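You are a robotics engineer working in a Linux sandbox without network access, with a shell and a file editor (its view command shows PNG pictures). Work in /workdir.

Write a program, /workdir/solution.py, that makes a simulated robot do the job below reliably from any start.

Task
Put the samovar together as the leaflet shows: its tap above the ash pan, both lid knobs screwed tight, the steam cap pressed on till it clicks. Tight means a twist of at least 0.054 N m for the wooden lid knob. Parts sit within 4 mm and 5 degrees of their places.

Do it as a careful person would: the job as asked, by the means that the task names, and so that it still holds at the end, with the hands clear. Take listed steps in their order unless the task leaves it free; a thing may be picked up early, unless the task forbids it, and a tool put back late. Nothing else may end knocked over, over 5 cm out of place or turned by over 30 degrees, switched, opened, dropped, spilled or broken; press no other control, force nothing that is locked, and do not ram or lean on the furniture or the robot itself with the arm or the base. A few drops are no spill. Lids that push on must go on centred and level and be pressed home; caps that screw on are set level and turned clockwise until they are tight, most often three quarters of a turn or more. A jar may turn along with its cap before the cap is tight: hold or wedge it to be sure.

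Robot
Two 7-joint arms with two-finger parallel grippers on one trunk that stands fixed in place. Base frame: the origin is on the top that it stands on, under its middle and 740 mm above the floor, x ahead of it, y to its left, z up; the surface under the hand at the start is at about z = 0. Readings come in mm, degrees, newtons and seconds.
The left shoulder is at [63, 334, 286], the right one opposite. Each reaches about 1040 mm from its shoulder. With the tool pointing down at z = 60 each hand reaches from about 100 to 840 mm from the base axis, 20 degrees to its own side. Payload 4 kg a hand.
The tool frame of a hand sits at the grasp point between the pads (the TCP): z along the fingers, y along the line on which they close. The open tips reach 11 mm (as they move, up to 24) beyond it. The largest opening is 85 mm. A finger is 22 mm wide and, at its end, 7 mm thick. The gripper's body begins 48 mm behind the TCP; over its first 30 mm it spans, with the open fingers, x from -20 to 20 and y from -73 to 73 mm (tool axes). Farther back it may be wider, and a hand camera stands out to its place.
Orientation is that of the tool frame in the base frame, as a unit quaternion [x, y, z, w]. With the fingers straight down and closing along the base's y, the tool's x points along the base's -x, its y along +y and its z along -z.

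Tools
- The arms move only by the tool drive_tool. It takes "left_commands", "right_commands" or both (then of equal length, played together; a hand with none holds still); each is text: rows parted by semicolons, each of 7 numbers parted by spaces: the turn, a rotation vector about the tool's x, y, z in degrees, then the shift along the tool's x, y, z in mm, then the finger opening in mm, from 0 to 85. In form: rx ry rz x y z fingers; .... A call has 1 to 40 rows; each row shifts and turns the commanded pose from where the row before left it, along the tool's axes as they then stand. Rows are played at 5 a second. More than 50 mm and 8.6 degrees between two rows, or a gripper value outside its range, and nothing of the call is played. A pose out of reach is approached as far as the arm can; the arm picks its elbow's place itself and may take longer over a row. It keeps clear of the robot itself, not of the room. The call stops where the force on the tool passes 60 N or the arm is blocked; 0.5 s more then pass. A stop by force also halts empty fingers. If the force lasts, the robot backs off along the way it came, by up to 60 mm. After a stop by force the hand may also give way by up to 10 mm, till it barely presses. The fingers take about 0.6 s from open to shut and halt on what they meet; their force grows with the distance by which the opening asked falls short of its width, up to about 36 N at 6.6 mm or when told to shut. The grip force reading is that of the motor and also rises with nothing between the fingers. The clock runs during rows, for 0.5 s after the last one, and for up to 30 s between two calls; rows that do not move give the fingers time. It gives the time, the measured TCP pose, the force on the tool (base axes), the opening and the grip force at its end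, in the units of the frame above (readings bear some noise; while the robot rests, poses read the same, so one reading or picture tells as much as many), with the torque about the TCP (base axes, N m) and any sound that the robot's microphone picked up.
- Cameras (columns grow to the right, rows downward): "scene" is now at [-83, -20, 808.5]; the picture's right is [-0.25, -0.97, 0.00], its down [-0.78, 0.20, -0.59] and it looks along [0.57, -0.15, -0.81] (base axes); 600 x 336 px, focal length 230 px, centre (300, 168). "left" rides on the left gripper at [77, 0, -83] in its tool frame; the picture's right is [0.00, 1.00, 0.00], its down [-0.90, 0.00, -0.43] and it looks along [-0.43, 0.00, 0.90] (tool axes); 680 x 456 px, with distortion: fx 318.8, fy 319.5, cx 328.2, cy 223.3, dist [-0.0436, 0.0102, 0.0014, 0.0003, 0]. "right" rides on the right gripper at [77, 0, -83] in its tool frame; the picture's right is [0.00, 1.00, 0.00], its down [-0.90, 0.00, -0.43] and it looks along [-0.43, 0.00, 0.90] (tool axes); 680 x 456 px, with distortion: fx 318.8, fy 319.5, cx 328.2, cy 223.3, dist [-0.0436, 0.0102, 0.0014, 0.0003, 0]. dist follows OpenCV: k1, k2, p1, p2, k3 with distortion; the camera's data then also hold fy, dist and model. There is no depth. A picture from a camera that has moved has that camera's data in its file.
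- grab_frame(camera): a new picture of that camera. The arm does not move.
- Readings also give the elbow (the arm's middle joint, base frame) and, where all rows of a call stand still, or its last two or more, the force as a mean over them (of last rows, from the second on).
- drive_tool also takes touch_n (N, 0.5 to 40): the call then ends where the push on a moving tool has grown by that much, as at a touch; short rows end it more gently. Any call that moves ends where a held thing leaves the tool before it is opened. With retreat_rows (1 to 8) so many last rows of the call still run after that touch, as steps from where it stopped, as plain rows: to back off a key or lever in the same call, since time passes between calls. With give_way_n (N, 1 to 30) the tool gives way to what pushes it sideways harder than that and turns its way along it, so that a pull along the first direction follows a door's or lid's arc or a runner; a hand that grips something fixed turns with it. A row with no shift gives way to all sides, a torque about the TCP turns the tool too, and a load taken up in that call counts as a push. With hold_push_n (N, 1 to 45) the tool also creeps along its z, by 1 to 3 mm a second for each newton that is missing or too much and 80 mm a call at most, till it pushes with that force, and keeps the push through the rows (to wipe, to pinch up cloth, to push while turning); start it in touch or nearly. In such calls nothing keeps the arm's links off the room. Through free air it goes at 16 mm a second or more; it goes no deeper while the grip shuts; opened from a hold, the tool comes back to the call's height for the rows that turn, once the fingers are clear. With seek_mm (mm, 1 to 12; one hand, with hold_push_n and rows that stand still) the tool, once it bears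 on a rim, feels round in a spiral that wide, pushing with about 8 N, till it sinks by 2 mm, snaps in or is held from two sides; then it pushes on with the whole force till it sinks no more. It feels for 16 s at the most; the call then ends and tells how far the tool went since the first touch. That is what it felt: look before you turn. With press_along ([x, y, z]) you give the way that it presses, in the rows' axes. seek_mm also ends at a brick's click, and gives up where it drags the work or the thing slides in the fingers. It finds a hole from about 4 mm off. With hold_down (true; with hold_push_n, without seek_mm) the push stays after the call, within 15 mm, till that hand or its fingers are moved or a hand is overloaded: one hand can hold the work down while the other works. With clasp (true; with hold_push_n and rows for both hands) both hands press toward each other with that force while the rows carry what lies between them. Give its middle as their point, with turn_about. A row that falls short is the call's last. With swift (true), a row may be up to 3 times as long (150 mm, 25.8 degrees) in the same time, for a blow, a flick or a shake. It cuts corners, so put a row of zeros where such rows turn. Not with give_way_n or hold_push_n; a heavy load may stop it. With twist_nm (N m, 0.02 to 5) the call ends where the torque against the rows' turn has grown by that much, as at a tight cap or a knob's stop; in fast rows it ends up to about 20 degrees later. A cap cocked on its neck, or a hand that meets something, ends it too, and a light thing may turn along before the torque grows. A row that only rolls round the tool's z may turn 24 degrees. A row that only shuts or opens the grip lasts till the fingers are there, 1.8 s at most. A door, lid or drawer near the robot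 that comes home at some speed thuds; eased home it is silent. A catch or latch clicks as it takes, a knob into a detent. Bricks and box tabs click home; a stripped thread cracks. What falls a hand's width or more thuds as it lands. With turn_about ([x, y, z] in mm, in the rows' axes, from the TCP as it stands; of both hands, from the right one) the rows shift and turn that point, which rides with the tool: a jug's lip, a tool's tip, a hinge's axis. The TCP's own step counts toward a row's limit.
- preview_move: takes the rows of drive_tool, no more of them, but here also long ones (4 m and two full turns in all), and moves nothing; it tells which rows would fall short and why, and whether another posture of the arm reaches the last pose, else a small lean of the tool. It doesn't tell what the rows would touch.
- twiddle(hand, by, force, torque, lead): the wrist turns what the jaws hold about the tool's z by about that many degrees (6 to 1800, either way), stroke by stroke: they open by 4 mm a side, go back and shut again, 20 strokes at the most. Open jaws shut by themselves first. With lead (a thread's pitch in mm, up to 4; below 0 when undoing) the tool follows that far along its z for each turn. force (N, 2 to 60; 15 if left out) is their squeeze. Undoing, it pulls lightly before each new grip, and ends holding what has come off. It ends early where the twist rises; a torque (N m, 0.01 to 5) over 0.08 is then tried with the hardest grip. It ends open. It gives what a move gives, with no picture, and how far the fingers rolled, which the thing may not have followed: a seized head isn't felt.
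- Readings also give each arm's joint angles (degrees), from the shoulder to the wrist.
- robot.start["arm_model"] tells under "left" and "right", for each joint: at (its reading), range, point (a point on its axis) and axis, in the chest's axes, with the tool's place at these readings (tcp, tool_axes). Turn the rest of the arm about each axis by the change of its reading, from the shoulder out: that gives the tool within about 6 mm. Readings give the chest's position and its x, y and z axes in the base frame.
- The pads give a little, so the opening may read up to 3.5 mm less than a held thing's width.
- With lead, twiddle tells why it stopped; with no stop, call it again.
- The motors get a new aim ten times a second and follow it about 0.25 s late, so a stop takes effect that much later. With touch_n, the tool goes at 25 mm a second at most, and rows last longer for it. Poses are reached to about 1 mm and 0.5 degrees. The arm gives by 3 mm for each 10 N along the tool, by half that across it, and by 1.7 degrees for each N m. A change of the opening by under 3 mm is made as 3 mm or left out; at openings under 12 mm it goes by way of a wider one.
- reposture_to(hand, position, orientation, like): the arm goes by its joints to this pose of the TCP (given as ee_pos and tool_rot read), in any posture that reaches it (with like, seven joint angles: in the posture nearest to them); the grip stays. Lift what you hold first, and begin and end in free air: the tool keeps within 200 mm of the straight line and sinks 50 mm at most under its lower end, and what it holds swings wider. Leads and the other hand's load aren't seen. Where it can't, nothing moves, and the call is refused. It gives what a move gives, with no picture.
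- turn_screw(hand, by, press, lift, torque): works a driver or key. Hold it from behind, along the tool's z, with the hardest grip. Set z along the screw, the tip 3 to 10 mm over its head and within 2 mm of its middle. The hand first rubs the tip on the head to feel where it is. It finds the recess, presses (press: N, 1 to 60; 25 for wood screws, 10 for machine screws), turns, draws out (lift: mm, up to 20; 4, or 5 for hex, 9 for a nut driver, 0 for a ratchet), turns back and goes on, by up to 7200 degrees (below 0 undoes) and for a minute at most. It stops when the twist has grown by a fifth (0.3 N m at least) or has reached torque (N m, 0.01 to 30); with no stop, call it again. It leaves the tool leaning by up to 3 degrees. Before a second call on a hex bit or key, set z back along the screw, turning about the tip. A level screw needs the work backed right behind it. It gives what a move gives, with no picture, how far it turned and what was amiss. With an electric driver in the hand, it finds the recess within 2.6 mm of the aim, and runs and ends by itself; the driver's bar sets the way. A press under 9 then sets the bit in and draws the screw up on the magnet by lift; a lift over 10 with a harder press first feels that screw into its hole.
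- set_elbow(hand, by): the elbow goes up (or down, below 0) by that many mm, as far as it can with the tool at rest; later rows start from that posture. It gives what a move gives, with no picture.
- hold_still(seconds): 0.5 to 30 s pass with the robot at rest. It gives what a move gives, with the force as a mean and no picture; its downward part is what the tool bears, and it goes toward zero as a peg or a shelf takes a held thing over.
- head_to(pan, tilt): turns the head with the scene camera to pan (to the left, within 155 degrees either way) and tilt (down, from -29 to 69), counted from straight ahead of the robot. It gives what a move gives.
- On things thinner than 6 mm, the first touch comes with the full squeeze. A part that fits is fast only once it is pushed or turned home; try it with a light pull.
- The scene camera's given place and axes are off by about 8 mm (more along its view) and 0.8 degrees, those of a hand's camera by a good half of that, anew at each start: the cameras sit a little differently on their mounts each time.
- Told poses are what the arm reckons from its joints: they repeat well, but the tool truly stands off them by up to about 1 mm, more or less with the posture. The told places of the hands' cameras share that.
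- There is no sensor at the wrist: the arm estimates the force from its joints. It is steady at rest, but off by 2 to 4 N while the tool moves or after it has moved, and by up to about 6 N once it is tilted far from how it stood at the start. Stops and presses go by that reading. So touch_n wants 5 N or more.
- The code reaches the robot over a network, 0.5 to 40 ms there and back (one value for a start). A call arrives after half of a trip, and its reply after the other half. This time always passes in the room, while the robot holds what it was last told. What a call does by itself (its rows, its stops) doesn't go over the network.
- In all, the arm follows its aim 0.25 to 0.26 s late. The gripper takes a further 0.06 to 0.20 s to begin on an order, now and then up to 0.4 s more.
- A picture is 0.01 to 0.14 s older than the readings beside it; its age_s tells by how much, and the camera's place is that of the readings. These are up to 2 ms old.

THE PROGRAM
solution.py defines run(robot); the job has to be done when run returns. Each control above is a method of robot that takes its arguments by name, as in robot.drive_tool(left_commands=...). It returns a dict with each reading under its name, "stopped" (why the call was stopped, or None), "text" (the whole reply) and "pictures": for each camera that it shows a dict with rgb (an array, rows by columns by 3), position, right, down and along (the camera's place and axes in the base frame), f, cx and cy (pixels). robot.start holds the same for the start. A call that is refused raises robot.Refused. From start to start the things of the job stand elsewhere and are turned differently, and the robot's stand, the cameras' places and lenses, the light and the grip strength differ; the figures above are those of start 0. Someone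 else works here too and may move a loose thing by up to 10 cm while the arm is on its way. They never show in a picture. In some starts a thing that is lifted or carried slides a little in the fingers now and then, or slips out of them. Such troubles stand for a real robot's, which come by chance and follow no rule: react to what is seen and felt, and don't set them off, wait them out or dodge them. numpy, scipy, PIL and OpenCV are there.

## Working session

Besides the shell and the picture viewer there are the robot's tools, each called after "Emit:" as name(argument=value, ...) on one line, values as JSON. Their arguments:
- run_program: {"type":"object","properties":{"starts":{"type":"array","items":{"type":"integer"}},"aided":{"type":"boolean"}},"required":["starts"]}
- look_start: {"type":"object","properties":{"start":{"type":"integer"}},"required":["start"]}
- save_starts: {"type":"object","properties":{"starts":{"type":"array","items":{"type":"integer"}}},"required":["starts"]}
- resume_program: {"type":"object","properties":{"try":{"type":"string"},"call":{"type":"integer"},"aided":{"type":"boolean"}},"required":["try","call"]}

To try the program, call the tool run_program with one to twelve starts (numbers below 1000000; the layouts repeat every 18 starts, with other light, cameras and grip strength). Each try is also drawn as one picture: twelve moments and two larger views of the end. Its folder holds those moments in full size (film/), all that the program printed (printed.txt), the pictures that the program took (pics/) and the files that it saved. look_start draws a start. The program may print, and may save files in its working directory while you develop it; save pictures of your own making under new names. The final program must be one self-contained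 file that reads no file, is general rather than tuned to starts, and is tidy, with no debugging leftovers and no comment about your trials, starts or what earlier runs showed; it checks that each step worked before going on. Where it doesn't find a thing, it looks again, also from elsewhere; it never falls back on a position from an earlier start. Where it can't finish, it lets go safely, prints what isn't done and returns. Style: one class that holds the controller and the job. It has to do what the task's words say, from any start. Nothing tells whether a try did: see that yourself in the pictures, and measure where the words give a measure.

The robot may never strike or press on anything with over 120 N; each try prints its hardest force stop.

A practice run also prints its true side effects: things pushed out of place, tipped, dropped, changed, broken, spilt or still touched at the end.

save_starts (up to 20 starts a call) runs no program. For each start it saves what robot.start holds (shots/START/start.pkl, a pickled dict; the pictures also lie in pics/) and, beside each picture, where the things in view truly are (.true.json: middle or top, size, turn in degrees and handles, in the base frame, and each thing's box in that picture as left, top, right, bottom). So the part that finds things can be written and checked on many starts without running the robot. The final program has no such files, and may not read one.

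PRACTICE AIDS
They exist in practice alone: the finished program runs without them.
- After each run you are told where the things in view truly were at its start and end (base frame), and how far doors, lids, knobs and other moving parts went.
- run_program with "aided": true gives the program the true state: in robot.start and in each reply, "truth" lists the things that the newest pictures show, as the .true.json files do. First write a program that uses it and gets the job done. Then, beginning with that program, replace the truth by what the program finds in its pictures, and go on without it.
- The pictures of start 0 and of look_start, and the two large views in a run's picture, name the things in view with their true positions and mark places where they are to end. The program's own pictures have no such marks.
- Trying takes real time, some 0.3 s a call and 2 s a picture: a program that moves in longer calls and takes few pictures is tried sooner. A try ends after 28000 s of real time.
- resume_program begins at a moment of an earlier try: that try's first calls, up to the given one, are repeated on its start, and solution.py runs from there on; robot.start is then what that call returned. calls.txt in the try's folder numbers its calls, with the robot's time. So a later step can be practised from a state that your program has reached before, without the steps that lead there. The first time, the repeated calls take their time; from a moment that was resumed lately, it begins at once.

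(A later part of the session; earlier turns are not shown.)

```bash
cd /workdir; cat src/f_job.py
```

```text
# ---------------------------------------------------------------- the controller and the job

LARGEST_FIRST = ('boiler', 'lid', 'crown', 'foot', 'teapot', 'teapot lid', 'strainer', 'grate', 'flue pipe', 'ash pan',
                 'knob', 'steam cap', 'tap plug')
LANDMARKS = LARGEST_FIRST[:5]
CONVINCING = {'knob': 0.52, 'steam cap': 0.52, 'tap plug': 0.33}
STATIONS = [('left', (500, 120)), ('right', (450, -450)), ('right', (540, -170)), ('right', (500, 80)),
            ('right', (220, -140)), ('left', (540, 330)), ('left', (280, 200)), ('right', (250, -560)),
            ('left', (350, 560))]
PECKS = [np.zeros(2)] + [radius * np.array([np.cos(angle), np.sin(angle)]) for radius, count in ((1.1, 5), (2.2, 7))
                         for angle in np.arange(count) * 4 * np.pi / count]
STROKE, KNOB_TORQUE = 90, 0.1
ALLOWED = 0.85
ATTEMPTS = 7


class Setback(Exception):
    """Something went wrong that another attempt may mend."""


class DeadEnd(Exception):
    """The job cannot be finished."""


class SamovarAssembler:
    def __init__(self, robot):
        self.robot, self.state = robot, robot.start
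        self.opening = dict.fromkeys(HANDS, 85.0)
        self.aim = {hand: self.tool(hand) for hand in HANDS}
        self.mounts = {hand: Record(change=np.zeros(6), known=False) for hand in HANDS}
        self.parts = {name: Record(name=name, kind=kind, body=body_of(kind), pose=None, home=None, lost=True,
                                   seated=name == 'foot', decoys=[], tried=[])
                      for name, kind in [('foot', 'foot')] + [(step.name, step.kind) for step in STEPS]}
        self.foot = self.parts['foot']
        self.leaflet = np.zeros((0, 3))
        self.overview = []
        self.held = None
        self.started = self.front_known = self.snapped = False

    # ------------------------------------------------------------ moving

    def tool(self, hand):
        pose = frame(self.state[hand + '_ee_pos'])
        pose[:3, :3] = Rotation.from_quat(self.state[hand + '_tool_rot']).as_matrix()
        return pose

    def drive(self, hand, steps, **options):
        """Play steps, each a pose relative to the one before; tells whether the call was stopped."""
        rows = [' '.join('%.3f' % v for v in [*turn_of(s), *s[:3, 3], self.opening[hand]]) for s in steps]
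        self.state = self.robot.drive_tool(**{hand + '_commands': ';'.join(rows)}, **options)
        aims, tool, stopped = list(accumulate([self.aim[hand], *steps], np.matmul)), self.tool(hand), self.state['stopped']
        if stopped and "row's line" in stopped:
            line = unit((aims[-1] - aims[0])[:3, 3])
            nearest = min(aims, key=partial(distance, tool))
            self.aim[hand] = moved(nearest, line * ((tool - nearest)[:3, 3] @ line))
        else:
            self.aim[hand] = tool if stopped or distance(aims[-1], tool) > 3 else aims[-1]
        for sound in re.findall(r'\b(snap|click|pop)\b', ' '.join(re.findall(r'heard:(.*)', self.state['text']))):
            self.snapped = sound != 'pop'
        return stopped

    def glide(self, hand, goal, pace=25.0, **options):
        """Move straight to a pose nearby, by so many mm a row; tells whether the call was stopped."""
        change = inverse(self.aim[hand]) @ goal
        shift, turn = change[:3, 3], turn_of(change)
        count = int(np.clip(np.ceil(max(np.linalg.norm(shift) / pace, np.linalg.norm(turn) / 8.4) - 0.01), 0, 39))
        poses = [frame(shift * share, turn * share) for share in np.linspace(0, 1, count + 1)]
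        return self.drive(hand, [inverse(a) @ b for a, b in zip(poses, poses[1:])] + [np.eye(4)], **options)

    def jaws(self, hand, opening):
        self.opening[hand] = opening
        self.drive(hand, [np.eye(4)])
        return self.state[hand + '_width']

    def roll(self, hand, angle):
        """Turn the last joint by an angle."""
        count = min(int(abs(angle) // 8.4) + 1, 39)
        if self.drive(hand, [frame(turn=UP * angle * SENSE[hand][6] / count)] * count + [np.eye(4)]):
            raise Setback('the wrist was stopped')

    def known(self, *ignored):
        """The parts whose places are known, but for the one in hand."""
        return [part for part in self.parts.values()
                if not part.lost and not any(part is other for other in (*ignored, self.held and self.held.part))]

    def obstacles(self, *ignored):
        """A search tree of points on the things around, and on the robot's posts."""
        posts = [lathe([(0, 0), (radius, 0), (radius, height), (0, height)], (x, y, 0)).rows[::12, :3] for
                 x, y, radius, height in ((0, 0, 45, 130), (-110, 0, 30, 800), (60, 330, 55, 220), (60, -330, 55, 220))]
        return cKDTree(np.vstack([self.leaflet, *posts, *[carry(p.pose, p.body.skin) for p in self.known(*ignored)]]))

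    def room_at(self, hand, angles, obstacles):
        """How much room the arm, its hand and their load have at these angles, up to 40 mm."""
        pose, links = arm_at(hand, angles)
        points = hand_body(round(self.state[hand + '_width'])).rough
        if self.held and self.held.hand == hand:
            points = np.vstack([points, carry(self.held.pose, self.held.part.body.rough)])
        points = carry(pose, points)
        return min(40, points[:, 2].min() - 8, obstacles.query(points, distance_upper_bound=40)[0].min(),
                   obstacles.query(links[4:], distance_upper_bound=105)[0].min() - 65)

    def first_free(self, hand, poses, room):
        """The first of the poses that is within reach and leaves that much room, or None."""
        obstacles = self.obstacles()
        for pose in poses:
            angles, margin = joint_angles(hand, pose)
            if margin > 4 and self.room_at(hand, angles, obstacles) >= room:
                return pose
        return None

    def travel(self, hand, goal):
        """Go to a pose by the joints, by way of higher postures where things are in the way."""
        here, (there, margin) = np.array(self.state[hand + '_joint angles']), joint_angles(hand, goal)
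        if margin < 1:
            raise Setback('a pose is out of reach')
        obstacles = self.obstacles()
        ample = min(28, 0.7 * self.room_at(hand, here, obstacles), 0.7 * self.room_at(hand, there, obstacles))
        ups, downs = higher_postures(hand, here), higher_postures(hand, there)

        @lru_cache(maxsize=None)
        def is_clear(a, b, needed):
            between = np.linspace(a, b, int(np.abs(np.subtract(a, b)) @ [4, 4, 3, 3, 2, 2, 1] / 6) + 2)
            return all(self.room_at(hand, angles, obstacles) >= needed for angles in between)

        ways = [[*ups[:up + 1], *between, *downs[down::-1]]
                for up, down in sorted(product(range(len(ups)), range(len(downs))), key=sum)
                for between in wrist_first_or_last(ups[up], downs[down])]
        way = next((way for needed in (ample, min(ample, 8)) for way in ways
                    if all(is_clear(a, b, needed) for a, b in zip(way, way[1:]))), None)
        if way is None:
            raise Setback('there is no clear way')
        for before, angles in zip(way, way[1:]):
            if before[:6] == angles[:6]:
                self.roll(hand, angles[6] - before[6])
            else:
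                self.reposture(hand, goal if angles is way[-1] else arm_at(hand, angles)[0], angles)
            self.feel_load()
        self.glide(hand, goal)

    def reposture(self, hand, pose, angles):
        self.state = self.robot.reposture_to(hand=hand, position=pose[:3, 3].tolist(), like=list(angles),
                                             orientation=Rotation.from_matrix(pose[:3, :3]).as_quat().tolist())
        self.aim[hand] = self.tool(hand) if self.state['stopped'] else pose
        if self.state['stopped']:
            self.feel_load()
            raise Setback('the arm was stopped')

    def park(self, hand):
        goal = pointing_down((300, 540 * np.sign(SHOULDER[hand][1]), 380), 180)
        if distance(self.tool(hand), goal) > 20:
            self.travel(hand, goal)

    def make_way_for(self, hand):
        self.park(HANDS[hand == HANDS[0]])

    # ------------------------------------------------------------ seeing

    def look(self, hand):
        change, tool = self.mounts[hand].change, self.tool(hand)
        picture = {**self.robot.grab_frame(camera=hand)['pictures'][hand], 'position': carry(tool, CAMERA)}
        view = make_view(picture, frame(change[:3], change[3:]))
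        view.hand, view.tool = hand, tool
        view.screens = [(hand_body(round(self.state[hand + '_width'])), tool)]
        view.free = free_pixels(view)
        if self.held and self.held.hand == hand:
            self.see_load(view)
            view.screens.append((self.held.part.body, self.held.part.pose))
        return view

    def look_all_round(self, hand, spot):
        """Four views from high over a spot, with the wrist turned on between them."""
        self.make_way_for(hand)
        rolls = np.array([-135, -45, 45, 135]) * (1 if self.state[hand + '_joint angles'][6] < 0 else -1)
        inward = unit(SHOULDER[hand][:2] - spot)
        choices = (joint_angles(hand, pointing_down((*(spot + inward * nearer), height), 180))
                   for nearer in range(0, 600, 40) for height in (max(335, self.stack_top() + 65), 335))
        obstacles = self.obstacles()
        angles = next((angles for angles, margin in choices if margin > 8 and
                       all(self.room_at(hand, [*angles[:6], roll], obstacles) >= 35 for roll in rolls)), None)
        if angles is None:
            return []
        self.opening[hand] = 85
        self.travel(hand, arm_at(hand, [*angles[:6], rolls[0]])[0])
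        views = [self.look(hand)]
        for turn in np.diff(rolls):
            self.roll(hand, turn)
            views.append(self.look(hand))
        return views

    def look_from(self, hand, part, sides, lean):
        """Slanting views of a part from close by, from about these bearings."""
        top, views = carry(part.pose, part.body.rough)[:, 2].max(), []
        point = np.r_[part.pose[:2, 3], max(top - 25, (top + part.pose[2, 3]) / 2)]
        for side in sides:
            choices = product((0, 20, -20, 40, -40), (175, 215, 270), (lean, lean + 10, lean - 15))
            pose = self.first_free(hand, (looking_at(point, away + 0.4 * np.ptp(part.body.rough[:, 0]),
                                                     side + 180 + turn, slant) for turn, away, slant in choices), 30)
            if pose is not None:
                self.travel(hand, pose)
                views.append(self.look(hand))
        return views

    def scenery(self, *ignored):
        return [(part.body, part.pose) for part in self.known(*ignored)]

    def measure(self, part, views, leeway, reach):
        """Fit a part's pose to the views, within a reach of where it is thought to be."""
        others = self.scenery(part)
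        spans = dict(x=(reach, 1.5), y=(reach, 1.5), yaw=(42 * (part.kind == 'tap plug' and not part.seated), 6))
        found = fit([track(part.body, likeliest(views, part.body, part.pose, spans, others), leeway)], views, others, FINE)
        found.sure = found.score > 0.85 * CONVINCING.get(part.kind, 0.4)
        return found

    def calibrate(self, hand, views):
        """Find how the camera sits on the hand, from views of the larger parts from several sides."""
        mount, views = self.mounts[hand], [view for view in views if view.hand == hand]
        parts = [part for part in self.known() if part.kind in LANDMARKS]
        if not views:
            return
        things = ([(part.body, part.pose) for part in parts]
                  or [(body_of(kind), rough_place(views, kind)) for kind in ('lid', 'crown')])
        tracks = [track(body, pose, STANDING * (0.4 if parts else 1.5)) for body, pose in things]
        fit(tracks, views, scales=(() if mount.known else (18, 8, 4)) + FINE, mount=mount)
        mount.known = max(thing.score for thing in tracks) > 0.5
        if not mount.known:
            mount.change = np.zeros(6)
            for view in views:
                view.pose = view.told

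    def search(self, parts, views):
        """Look for these parts all over the table; once the work has begun, they may lie anywhere and anyhow."""
        for part in parts:
            part.lost = True
        views = [view for view in views if self.mounts[view.hand].known]
        if not views:
            return
        area = area_under(views)
        level = lru_cache(maxsize=20)(partial(level_edges, views, area))
        for part in sorted(parts, key=lambda part: LARGEST_FIRST.index(part.kind)):
            others, fits = self.scenery(), []
            taken = cKDTree(np.vstack([carry(pose, body.skin)[:, :2] for body, pose in others] + [(9e3, 9e3)]))
            floors = [0] if part is self.foot else [BOARD, 0] if self.started else [BOARD]
            for rest, floor in product(rests_of(part.kind) if self.started else [STANDS], floors):
                points = carry(resting(part.kind, rest), part.body.rough)
                clear = (spot for spot, match in peaks(*outline_map(level, part.kind, floor, rest), area, floor, 25)
                         if match > 0.1 and np.mean(taken.query(carry(spot, points)[:, :2])[0] < 3) < 0.2
                         and sum(np.linalg.norm(spot[:2, 3] - decoy) < 12 for decoy in part.decoys) < 2)
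                for spot in islice(clear, 4):
                    near = [view for view in views if np.linalg.norm((view.pose - spot)[:2, 3]) < 330]
                    fits.append(settle(near, part.kind, rest, spot, others))
            best = max(fits, key=lambda found: found.score * min(found.seen, 50), default=None)
            if best and best.score > CONVINCING.get(part.kind, 0.4) and best.seen > 40:
                part.pose, part.lost = best.pose, False

    def examine(self, part):
        """Look at a part that was found again from close by, to tell just how it rests."""
        spot = middle_of(part)
        hand, others, fits = self.nearest_hand(spot), self.scenery(part), []
        side = bearing(spot, SHOULDER[hand])
        self.make_way_for(hand)
        views = self.look_from(hand, part, (side - 65, side + 65), -15)
        for rest, floor in product(rests_of(part.kind), (BOARD, 0)):
            lying = resting(part.kind, rest)
            for yaw in range(0, 360, 30) if part.kind in FALLEN and rest.tilt < 180 else [yaw_of(part.pose)]:
                base, spans = upright((*spot, floor), yaw), dict(x=(6, 2), y=(6, 2), yaw=(15, 7.5))
                base = likeliest(views, part.body, base @ lying, spans, others, base) @ inverse(lying)
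                fits.append(settle(views, part.kind, rest, base, others))
        level = max(fits, key=lambda found: found.score)
        askew = fit([track(part.body, level.pose, ASKEW, frame(carry(level.pose, part.body.rough.mean(0))))],
                    views, others, (3, 3, 2, 2, 1.5, 1.5, 1, 1, 0.8))
< truncated lines 273-489 >
...   return found

    def lift(self):
        """Raise the load, drawing it out of its recess first if it is in one."""
        hand, step = self.held.hand, self.held.step
        way, left = self.way_of(step), distance(self.tool(hand) @ self.held.pose, self.goal_of(step))
        if way[2] == 0 and left < step.depth:
            self.glide(hand, moved(self.aim[hand], -way * (step.depth + 5 - left)), 4)
        self.glide(hand, raised(self.aim[hand], hover_height(step, self.held.grip)), 8)
        self.feel_load()

    # ------------------------------------------------------------ placing

    def seat_of(self, step, spin):
        """The part's pose when it has been set on its base."""
        return raised(turned_by(self.goal_of(step), spin), step.proud)

    def bring(self, step, spin):
        """Carry the load to just before its seat, making sure of its base from two sides on the way."""
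        held, hand, base = self.held, self.held.hand, self.parts[step.base]
        over_seat = moved(turned_by(self.goal_of(step), spin), self.lead_of(step))
        hover = over_seat @ inverse(held.pose)
        across = unit(hover[:3, 1] * [1, 1, 0])
        off_centre = held.pose[1, 3] if abs(held.pose[1, 3]) > 30 else (self.tool(hand) - hover)[:3, 3] @ across
        across *= np.copysign(55 + 0.55 * np.ptp(held.part.body.rough[:, 0]), off_centre)
        aside = self.first_free(hand, (moved(hover, across * share + UP * more)
                                       for share in (1, 0.7, -1, -0.7) for more in (0, 40, 80)), 15)
        self.travel(hand, hover if aside is None else aside)
        views = [self.look(hand)]
        if self.glide(hand, over_seat @ inverse(held.pose), 20):
            raise Setback('the load met something')
        views.append(self.look(hand))
        found = self.measure(base, views, ON_ITS_LEVEL, 6)
        if not found.sure:
            self.lose(self.foot, 'the samovar has been moved')
        base.pose = upright((*found.pose[:2, 3], base.pose[2, 3]), yaw_of(found.pose))
        if tilt_of(held.part.pose) > 15 or not held.seen:
            raise Setback('it has turned in the fingers')
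        back = UP * (step.way[2] == 0) - self.way_of(step) * (step.depth + 5 - step.proud)
        front = moved(self.seat_of(step, spin), back) @ inverse(held.pose)
        if self.aim[hand][2, 3] > front[2, 3] + 30:
            self.glide(hand, raised(front, 20), 10)
        if self.glide(hand, front, 5, touch_n=8):
            raise Setback('the load met something')

    def insert(self, seat, way, depth, push=5):
        """Feel the load into its place; where it stands on a rim, try again where the rim pushed it."""
        held, hand, level = self.held, self.held.hand, way[2] == 0
        sides = np.array([np.cross(way, UP), UP / 2] if level else np.eye(3)[:2])
        lag = ((self.aim[hand] - self.tool(hand)) @ held.pose)[:3, 3]
        lag -= way * (lag @ way)
        pecks, pushed = list(PECKS), np.zeros(2)
        while pecks:
            self.look(hand)
            end = moved(seat, pecks.pop(0) @ sides + lag + 0.9 * UP * level) @ inverse(held.pose)
            self.glide(hand, moved(end, -way * (depth + 2.5)), 4)
            self.glide(hand, moved(end, way * (2 if level else 3 + 0.3 * push)), 2 if level else 1.5, touch_n=push)
            pushed += sides @ (((self.tool(hand) - self.aim[hand]) @ held.pose)[:3, 3] + lag)
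            self.look(hand)
            short = (seat - held.part.pose)[:3, 3] @ way
            if short < -3.5:
                raise Setback('nothing bears it')
            if short < min(depth / 2, 3.3) and tilt_of(inverse(seat) @ held.part.pose) < 5:
                return
            self.glide(hand, moved(self.aim[hand], -way * (depth + 5 - short)), 4)
            pecks.sort(key=lambda offset: round(np.linalg.norm(offset - 1.5 * pushed), 1))
        raise Setback('it does not go in')

    def let_go(self):
        held, self.held = self.held, None
        held.part.pose = self.tool(held.hand) @ held.pose
        self.jaws(held.hand, held.grip.release)

    def withdraw(self, hand):
        """Draw the open fingers off along their length, then rise clear of the things around."""
        self.glide(hand, self.aim[hand] @ frame(-30 * UP), 8)
        near = [carry(part.pose, part.body.rough)[:, 2].max() for part in self.known()
                if np.linalg.norm((part.pose - self.aim[hand])[:2, 3]) < 110]
        self.glide(hand, raised(self.aim[hand], max(max(near, default=0) + 55 - self.aim[hand][2, 3], 15)), 15)

    def set_down(self, spot):
        """Put the load on a free spot; just so, unless it has swung too far in the fingers for that."""
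        held, hand, pose = self.held, self.held.hand, spot
        height = hover_height(held.step, held.grip)
        if self.first_free(hand, [raised(pose, height) @ inverse(held.pose)], 5) is None:
            pose = spot @ held.grip.pose @ held.pose
            pose = raised(pose, floor_under(held.part.kind, spot) - carry(pose, held.part.body.rough)[:, 2].min())
        self.travel(hand, raised(pose, height) @ inverse(held.pose))
        self.look(hand)
        if not self.glide(hand, raised(pose, 9) @ inverse(held.pose), 4, touch_n=8):
            self.glide(hand, raised(pose, -5) @ inverse(held.pose), 1.5, touch_n=5)
        self.feel_load()
        self.let_go()
        held.part.pose = spot
        self.withdraw(hand)

    # ------------------------------------------------------------ fastening

    def screw_tight(self, hand):
        """Turn the knob between the fingers clockwise, a stroke at a time, until it resists twice running."""
        middle, stops = self.aim[hand], 0
        for count in range(32):
            if self.glide(hand, turned_by(raised(middle, -0.2 * min(count, 16)), -STROKE / 2)):
                raise Setback('the fingers met something')
            self.state = self.robot.twiddle(hand=hand, by=STROKE, force=15, torque=KNOB_TORQUE, lead=1.0)
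            self.aim[hand] = self.tool(hand)
            stops = stops + 1 if self.state['stopped'] else 0
            if stops == 2:
                self.glide(hand, raised(middle, -3))
                return
        raise Setback('it does not get tight')

    def press_home(self, hand, part):
        """Press the cap with the shut finger tips, ever harder, until it snaps on."""
        tips = part.pose[:3, 3] + UP * (np.ptp(part.body.rows[:, 2]) + finger_reach(0))
        pose = pointing_down(tips, heading_of(self.aim[hand]))
        self.glide(hand, self.aim[hand] @ frame(-25 * UP), 8)
        self.jaws(hand, 0)
        self.glide(hand, raised(pose, 9), 4)
        for force in (16, 28, 40, 40):
            self.glide(hand, raised(pose, 2), 4)
            self.glide(hand, raised(pose, -19), 1, touch_n=force)
            if self.snapped:
                return
        raise Setback('it does not click')

    # ------------------------------------------------------------ the job

    def misfit(self, step, pose):
        """How far a part stands off its seat, as a share of what is allowed."""
        off = inverse(self.goal_of(step)) @ pose
        twist = 0 if step.alike is ALL_ROUND else wrap(yaw_of(off), 360 / len(step.alike))
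        return max(np.linalg.norm(off[:3, 3] / ((7, 7, 2.5) if step.proud else 4)), tilt_of(off) / 5, abs(twist) / 5)

    def inspect(self, step, hand, views):
        """Find a part on or about its seat, from two more sides."""
        part, side = self.parts[step.name], heading_of(self.aim[hand]) - 180
        part.pose = upright((*part.pose[:2, 3], self.goal_of(step)[2, 3]), yaw_of(part.pose))
        views = views + self.look_from(hand, part, (side - 80, side + 80), -15)
        spans = dict(x=(12, 1.5), y=(12, 1.5), z=(9, 1.5))
        part.pose = likeliest(views, part.body, part.pose, spans, self.scenery(part))
        return self.measure(part, views, SEATED * [1, 1, 3, 3, 3, 1], 1.5)

    def confirm(self, step, hand):
        """Check that the part sits as it should, looking from more sides where that is in doubt."""
        part, goal = self.parts[step.name], self.goal_of(step)
        part.pose, views = upright(goal[:3, 3], yaw_of(part.pose)), [self.look(hand)]
        found = self.measure(part, views, SEATED, 1.5)
        if not found.sure or self.misfit(step, found.pose) > 0.6:
            found = self.inspect(step, hand, views)
        part.pose = found.pose
        if not found.sure:
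            self.lose(part, 'it is not on its seat')
        if self.misfit(step, found.pose) > ALLOWED:
            raise Setback('it does not sit right')

    def free_spots(self, part):
        """Places on the boards that larger parts have left."""
        spots = [upright(other.home[:3, 3], yaw_of(part.pose) * (tilt_of(part.pose) < 45)) for other in self.stack()
                 if other.home is not None and np.ptp(other.body.rough[:, 0]) > 60]
        obstacles = self.obstacles(part)
        return [spot for spot in spots if obstacles.query(carry(spot, part.body.rough))[0].min() > 20]

    def move_to(self, spot, plan):
        self.take(plan)
        self.lift()
        self.set_down(turned_by(spot, plan.spin))

    def pass_on(self, step):
        """Move a part to a free spot from which one hand can bring it to its seat."""
        part, goal = self.parts[step.name], self.goal_of(step)
        for spot in self.free_spots(part):
            plan = self.plan(step, spot, goal, self.lead_of(step)) and self.plan(step, part.pose, spot, 55 * UP)
            if plan:
                self.move_to(spot, plan)
                return self.plan(step, part.pose, goal, self.lead_of(step))
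        return None

    def stand_up(self, step):
        """Stand a fallen part on a free spot; if no grip allows that, first lay it there so that one does."""
        part = self.parts[step.name]
        rest, spots, lead = rest_at(part.kind, part.pose), self.free_spots(part), 55 * UP
        for spot in spots:
            plan = self.plan(salvage(step, rest, ALL_ROUND), part.pose, raised(spot, 4), lead)
            if plan:
                return self.move_to(spot, plan)
        for then, spot in product([rest] if rest.tilt <= 100 else [FALLEN[part.kind][0], rest], spots):
            inward = bearing(spot[:2, 3], SHOULDER[self.nearest_hand(spot[:2, 3])])
            for turn in (0, 60, -60, 120, -120):
                lying = upright(spot[:3, 3], inward + turn) @ resting(part.kind, then)
                plan = self.plan(salvage(step, rest, (0,)), part.pose, raised(lying, 2), lead)
                if plan and (then.tilt > 100 or self.plan(salvage(step, then, ALL_ROUND), lying, raised(spot, 4), lead)):
                    self.move_to(lying, plan)
                    self.examine(part)
                    return self.locate(step)
        raise DeadEnd('the %s has fallen where no hand can take it' % step.name)

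    def assemble(self, step):
        """Bring a part to its seat, or go on from there if it is on it already, and fasten it."""
        part, goal = self.parts[step.name], self.goal_of(step)
        plan = self.plan(step, part.pose, goal, self.lead_of(step)) or self.pass_on(step)
        if plan is None:
            raise DeadEnd('no hand can bring the %s to its place' % step.name)
        hand = plan.hand
        if step.proud and distance(part.pose, goal) < step.proud + 2:
            grip = turned_by(upright(part.pose[:3, 3], yaw_of(goal)), plan.spin) @ plan.grip.pose
            self.make_way_for(hand)
            self.opening[hand] = plan.grip.release
            self.travel(hand, raised(grip, 60))
            self.glide(hand, grip, 5, touch_n=8)
        else:
            self.take(plan)
            self.lift()
            self.bring(step, plan.spin)
            self.snapped = False
            self.insert(self.seat_of(step, plan.spin), self.way_of(step), step.depth - step.proud, step.push)
            self.let_go()
        if step.kind == 'knob':
            self.screw_tight(hand)
        elif step.kind == 'steam cap':
            self.press_home(hand, part)
        self.withdraw(hand)
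        self.confirm(step, hand)

    def recover(self):
        """After a setback: put a load back and get clear."""
        self.feel_load()
        if self.held:
            self.lift()
            self.set_down(self.held.part.home)
        for hand in HANDS:
            if self.room_at(hand, self.state[hand + '_joint angles'], self.obstacles()) < 35:
                self.withdraw(hand)

    def locate(self, step):
        """Find the foot, its front and the step's part, as far as they are not known."""
        if self.foot.lost:
            self.find_foot_again()
        if not self.front_known:
            self.find_front()
        part, goal = self.parts[step.name], self.goal_of(step)
        if part.lost and part.pose is not None and np.linalg.norm((part.pose - goal)[:2, 3]) < 30 + step.depth:
            hand = self.nearest_hand(goal[:2, 3])
            self.make_way_for(hand)
            found = self.inspect(step, hand, [])
            part.pose, part.lost = found.pose, not found.sure
        if part.lost:
            self.find_again(part)

    def persist(self, step):
        """Try a step until it is done."""
        part = self.parts[step.name]
        for attempt in range(ATTEMPTS):
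            try:
                if attempt:
                    self.recover()
                self.locate(step)
                for _ in range(3):
                    if rest_at(part.kind, part.pose) != STANDS:
                        self.stand_up(step)
                if step.proud or self.misfit(step, part.pose) > ALLOWED:
                    self.assemble(step)
            except (Setback, self.robot.Refused) as setback:
                print('Setback with the %s: %s.' % (step.name, setback))
            else:
                part.pose, part.seated = upright((*part.pose[:2, 3], self.goal_of(step)[2, 3]), yaw_of(part.pose)), True
                return
        self.recover()
        raise DeadEnd('the %s would not go on' % step.name)

    def finish(self):
        """Leave nothing in the hands and take them out of the way."""
        if self.held:
            hand = self.held.hand
            self.glide(hand, raised(self.aim[hand], -(self.tool(hand) @ self.held.pose)[2, 3] - 5), 5, touch_n=6)
            self.let_go()
            self.withdraw(hand)
        for hand in HANDS:
            self.park(hand)

    def run(self):
        for stage in (self.build, self.finish):
            try:
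                stage()
            except (DeadEnd, Setback, self.robot.Refused) as reason:
                print('Stopped: %s.' % reason)
        missing = [part.name for part in self.parts.values() if not part.seated]
        print('Not put on: %s.' % ', '.join(missing) if missing else 'The samovar is assembled.')

    def build(self):
        self.survey()
        for step in STEPS:
            self.persist(step)


def run(robot):
    SamovarAssembler(robot).run()
```

```bash
cd /workdir; sed -n 270,492p src/f_job.py
```

```text
        level = max(fits, key=lambda found: found.score)
        askew = fit([track(part.body, level.pose, ASKEW, frame(carry(level.pose, part.body.rough.mean(0))))],
                    views, others, (3, 3, 2, 2, 1.5, 1.5, 1, 1, 0.8))
        best = askew if askew.score > 1.08 * level.score else level
        if best.score > 0.85 * CONVINCING.get(part.kind, 0.4):
            part.pose = best.pose
        elif views:
            part.decoys.append(spot)
            part.lost = True
        return best

    def tour(self, stations):
        """Look from one station after another, and tell after each what has been seen so far."""
        self.overview = []
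        for hand, spot in stations:
            self.overview += self.look_all_round(hand, np.array(spot))
            yield self.overview

    def survey(self):
        """Find the parts, how the cameras sit on the hands, and where the leaflet stands."""
        for hand in HANDS:
            if self.aim[hand][2, 3] < 330:
                self.glide(hand, raised(self.aim[hand], 335 - self.aim[hand][2, 3]))
        for views in islice(self.tour(STATIONS), 3, None):
            for kinds in (LANDMARKS, LARGEST_FIRST):
                for hand in HANDS:
                    self.calibrate(hand, views)
                self.search([part for part in self.parts.values() if part.kind in kinds], views)
            if not len(self.leaflet):
                self.leaflet = leaflet_face([view for view in views if self.mounts[view.hand].known])
            if not any(part.lost for part in self.parts.values()):
                break
        if not any(mount.known for mount in self.mounts.values()):
            raise DeadEnd('the kit cannot be found')
        self.started = True

    def find_again(self, part):
        """Search for a part that is not where it was, from over that place first."""
        stations = [*STATIONS[1:], STATIONS[0]]
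        if part.pose is not None:
            spot = part.pose[:2, 3]
            hand = self.nearest_hand(spot)
            stations[:0] = [(hand, spot + nearer * unit(SHOULDER[hand][:2] - spot)) for nearer in (0, 130)]
        for views in self.tour(stations):
            for _ in range(3):
                self.search([part], views[-16:])
                if part.lost:
                    break
                if part is not self.foot:
                    self.examine(part)
                if not part.lost:
                    return
        raise DeadEnd('the %s cannot be found' % part.name)

    def find_foot_again(self):
        """Find the foot after it was moved, with whatever it carries."""
        before, riders = self.foot.pose, [part for part in self.parts.values() if part.seated and part is not self.foot]
        for part in riders:
            part.lost = True
        self.find_again(self.foot)
        self.front_known = bool(riders)
        if riders:
            self.foot.pose = min(self.sides_of_foot(), key=lambda side: abs(yaw_of(inverse(before) @ side)))
        for part in riders:
            part.pose, part.lost = self.foot.pose @ inverse(before) @ part.pose, False

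    def lose(self, part, reason):
        part.lost, part.seated = True, part is self.foot
        raise Setback(reason)

    def nearest_hand(self, spot):
        hands = [hand for hand in HANDS if self.mounts[hand].known]
        return min(hands, key=lambda hand: np.linalg.norm(SHOULDER[hand][:2] - spot))

    def sides_of_foot(self):
        return [turned_by(self.foot.pose, turn) for turn in range(0, 360, 90)]

    def find_front(self):
        """Turn the foot's frame so that its front is the wall with the recess for the ash pan."""
        hand = self.nearest_hand(self.foot.pose[:2, 3])
        self.make_way_for(hand)

        def contrast(side, views):
            values = [value for view in views if (value := recess_contrast(view, side)) is not None]
            return np.median(values) if values else 0.1 - 0.02 * side[0, 1]

        seen = []
        for side in sorted(self.sides_of_foot(), key=lambda side: -contrast(side, self.overview)):
            self.foot.pose = side
            views = self.look_from(hand, self.foot, [yaw_of(side) - 90], -28)
            found = self.measure(self.foot, views, ON_ITS_LEVEL, 4.5)
            if views and not found.sure:
                self.lose(self.foot, 'the foot has been moved')
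            seen.append((contrast(found.pose, views), found.pose))
            if seen[-1][0] > 0.22:
                break
        self.foot.pose, self.front_known = max(seen, key=lambda pair: pair[0])[1], True

    # ------------------------------------------------------------ choosing grips

    def stack(self):
        return [part for part in self.known() if part.seated]

    def stack_top(self):
        return max([carry(part.pose, part.body.rough)[:, 2].max() for part in self.stack()], default=0)

    def goal_of(self, step):
        base = self.parts[step.base].pose
        return upright(carry(upright(base[:3, 3], yaw_of(base)), step.seat), yaw_of(self.foot.pose) + step.ahead)

    def option(self, hand, pose, opening, obstacles, lead, floor):
        """How awkward it is to reach the pose from a lead away (infinite if it can't be), and the wrist's angle."""
        if carry(pose, finger_tips(opening))[:, 2].min() < floor + 0.5:
            return np.inf, 0
        (angles, margin), (higher, higher_margin) = joint_angles(hand, pose), joint_angles(hand, moved(pose, lead))
        margin = min(margin, higher_margin)
        if margin < 4 or np.abs(angles - higher).max() > 60:
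            return np.inf, 0
        skin = hand_body(round(opening)).skin[::3]
        points = carry(pose, skin)
        room = min(15, points[skin[:, 2] < -40, 2].min() - floor - 4,
                   obstacles.query(arm_at(hand, angles)[1][4:])[0].min() - 75,
                   *[obstacles.query(points + UP * height, distance_upper_bound=15)[0].min() for height in (0, 20, 40)])
        return (np.inf if room < 2.5 else 40 / room + 40 / min(margin, 25)), angles[6]

    def plan(self, step, start, goal, lead):
        """The hand, the grip and the turns of start and goal with which a part is best moved; None if there is none."""
        part, best = self.parts[step.name], Record(cost=np.inf)
        obstacles, floors = self.obstacles(part), [floor_under(step.kind, pose) for pose in (start, goal)]
        wrist_range = 120 if step.kind == 'knob' and goal[2, 3] > 100 else 180
        for grip, hand in product(sorted(step.grips, key=lambda grip: grip.cost), HANDS):
            basic = grip.cost + 4 * (self.tool(hand)[1, 3] * np.sign(SHOULDER[hand][1]) > 500)
            if basic + 8.5 >= best.cost or not self.mounts[hand].known:
                continue
            picks = []
            for turn in step.alike:
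                pose = turned_by(start, turn) @ grip.pose
                cost, wrist = self.option(hand, pose, grip.opening, obstacles, UP * hover_height(step, grip), floors[0])
                repeats = sum(np.abs((pose - tried) / [0.1, 0.1, 0.1, 8]).max() < 1 for tried in part.tried)
                picks.append((turn, cost + 3 * repeats, wrist))
            drops = [(spin, *self.option(hand, turned_by(goal, spin) @ grip.pose, grip.release, obstacles, lead,
                                         floors[1]))
                     for spin in step.spins if min(pick[1] for pick in picks) < np.inf]
            for (turn, taking, first), (spin, placing, second) in product(picks, drops):
                rolling = abs(first - self.state[hand + '_joint angles'][6]) + abs(second - first) + abs(second) / 2
                cost = basic + taking + placing + rolling / 150
                if cost < best.cost and abs(second) < wrist_range:
                    best = Record(cost=cost, step=step, hand=hand, grip=grip, turn=turn, spin=spin)
        return best if best.cost < np.inf else None

    def way_of(self, step):
        return self.goal_of(step)[:3, :3] @ step.way

    def lead_of(self, step):
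        """From a part's seat to where it hovers clear of the samovar."""
        if step.way[2] == 0:
            return UP * 30 - self.way_of(step) * (step.depth + 5)
        return UP * (self.stack_top() + 22 - self.goal_of(step)[2, 3])

    # ------------------------------------------------------------ taking

    def take(self, plan):
        """Go over the part, make sure of its place, and grip it."""
        part, step, hand, grip = self.parts[plan.step.name], plan.step, plan.hand, plan.grip
        part.pose, above = turned_by(part.pose, plan.turn), hover_height(step, grip)
        self.make_way_for(hand)
        self.opening[hand] = grip.opening
        self.travel(hand, raised(part.pose @ grip.pose, above))
        found = self.measure(part, [self.look(hand)], ON_ITS_LEVEL, 12)
        if not found.sure:
            part.decoys.append(middle_of(part))
            self.lose(part, 'it is not where it was')
        change, part.pose = inverse(part.pose) @ found.pose, found.pose
        if np.linalg.norm(change[:3, 3]) > 6 or abs(yaw_of(change)) > 15:
            raise Setback('it stands a little differently than was thought')
        part.tried.append(part.pose @ grip.pose)
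        self.glide(hand, raised(part.pose @ grip.pose, above - 15), 6)
        if self.glide(hand, part.pose @ grip.pose, 5, touch_n=8):
            raise Setback('the fingers met something')
        width = self.jaws(hand, 0)
        view = self.look(hand)
        found = fit([track(part.body, part.pose, [1, 2, 0.2, 1, 0.3, 3], view.tool)], [view], self.scenery(part), FINE)
        if abs(width - grip.width) > 2.5 or found.score < 0.2:
            self.jaws(hand, grip.opening)
            raise Setback('the grip is not as it should be')
        in_hand = inverse(view.tool) @ found.pose
        self.held = Record(part=part, step=step, hand=hand, grip=grip, width=width, seen=True,
                           pose=grip.bias @ in_hand, shown=in_hand)
        shown = self.follow_load(view, (-3, 3), 0)
        self.held.shown, self.held.score = inverse(view.tool) @ shown.pose, shown.score
        if carry(found.pose, part.body.rough)[:, 2].min() < BOARD + 6:
            part.home = found.pose

    def feel_load(self):
        held = self.held
        if held and self.state[held.hand + '_width'] < min(held.width - 2, held.width / 2):
            self.let_go()
            self.lose(held.part, 'it slipped out of the fingers')

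    def follow_load(self, view, slides, swing):
        """Fit the load to a view where it was and where it may have slid or swung to, and keep the likelier fit."""
        held, others = self.held, self.scenery()
        body, before, pinch = held.part.body, view.tool @ held.shown, view.tool @ held.grip.pinch
        spans = dict(z=(np.ptp(slides) / 2, 1), pitch=(swing, 1.5))
        start = likeliest([view], body, moved(before, pinch[:3, 2] * np.mean(slides)), spans, others, pinch)
        stayed, slid = (fit([track(body, pose, SLIDING, pinch)], [view], others, FINE) for pose in (before, start))
        return slid if (slid.score - stayed.score - 0.03) * min(slid.seen, stayed.seen) > 2 else stayed

    def see_load(self, view):
        """Keep up with a part that has slid or swung in the fingers."""
        self.feel_load()
        held = self.held
        found = self.follow_load(view, (-8, held.step.slack), 27)
        shown = inverse(view.tool) @ found.pose
        change = shown @ inverse(held.shown)
        at_pinch = inverse(held.grip.pinch) @ change @ held.grip.pinch
        if found.score > 0.72 * held.score and (np.linalg.norm(at_pinch[:3, 3]) > 1.5 or tilt_of(at_pinch) > 2.2):
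            held.pose, held.shown = change @ held.pose, shown
        held.part.pose, held.seen = view.tool @ held.pose, found.score > 0.5 * held.score
        return found

    def lift(self):
        """Raise the load, drawing it out of its recess first if it is in one."""
```

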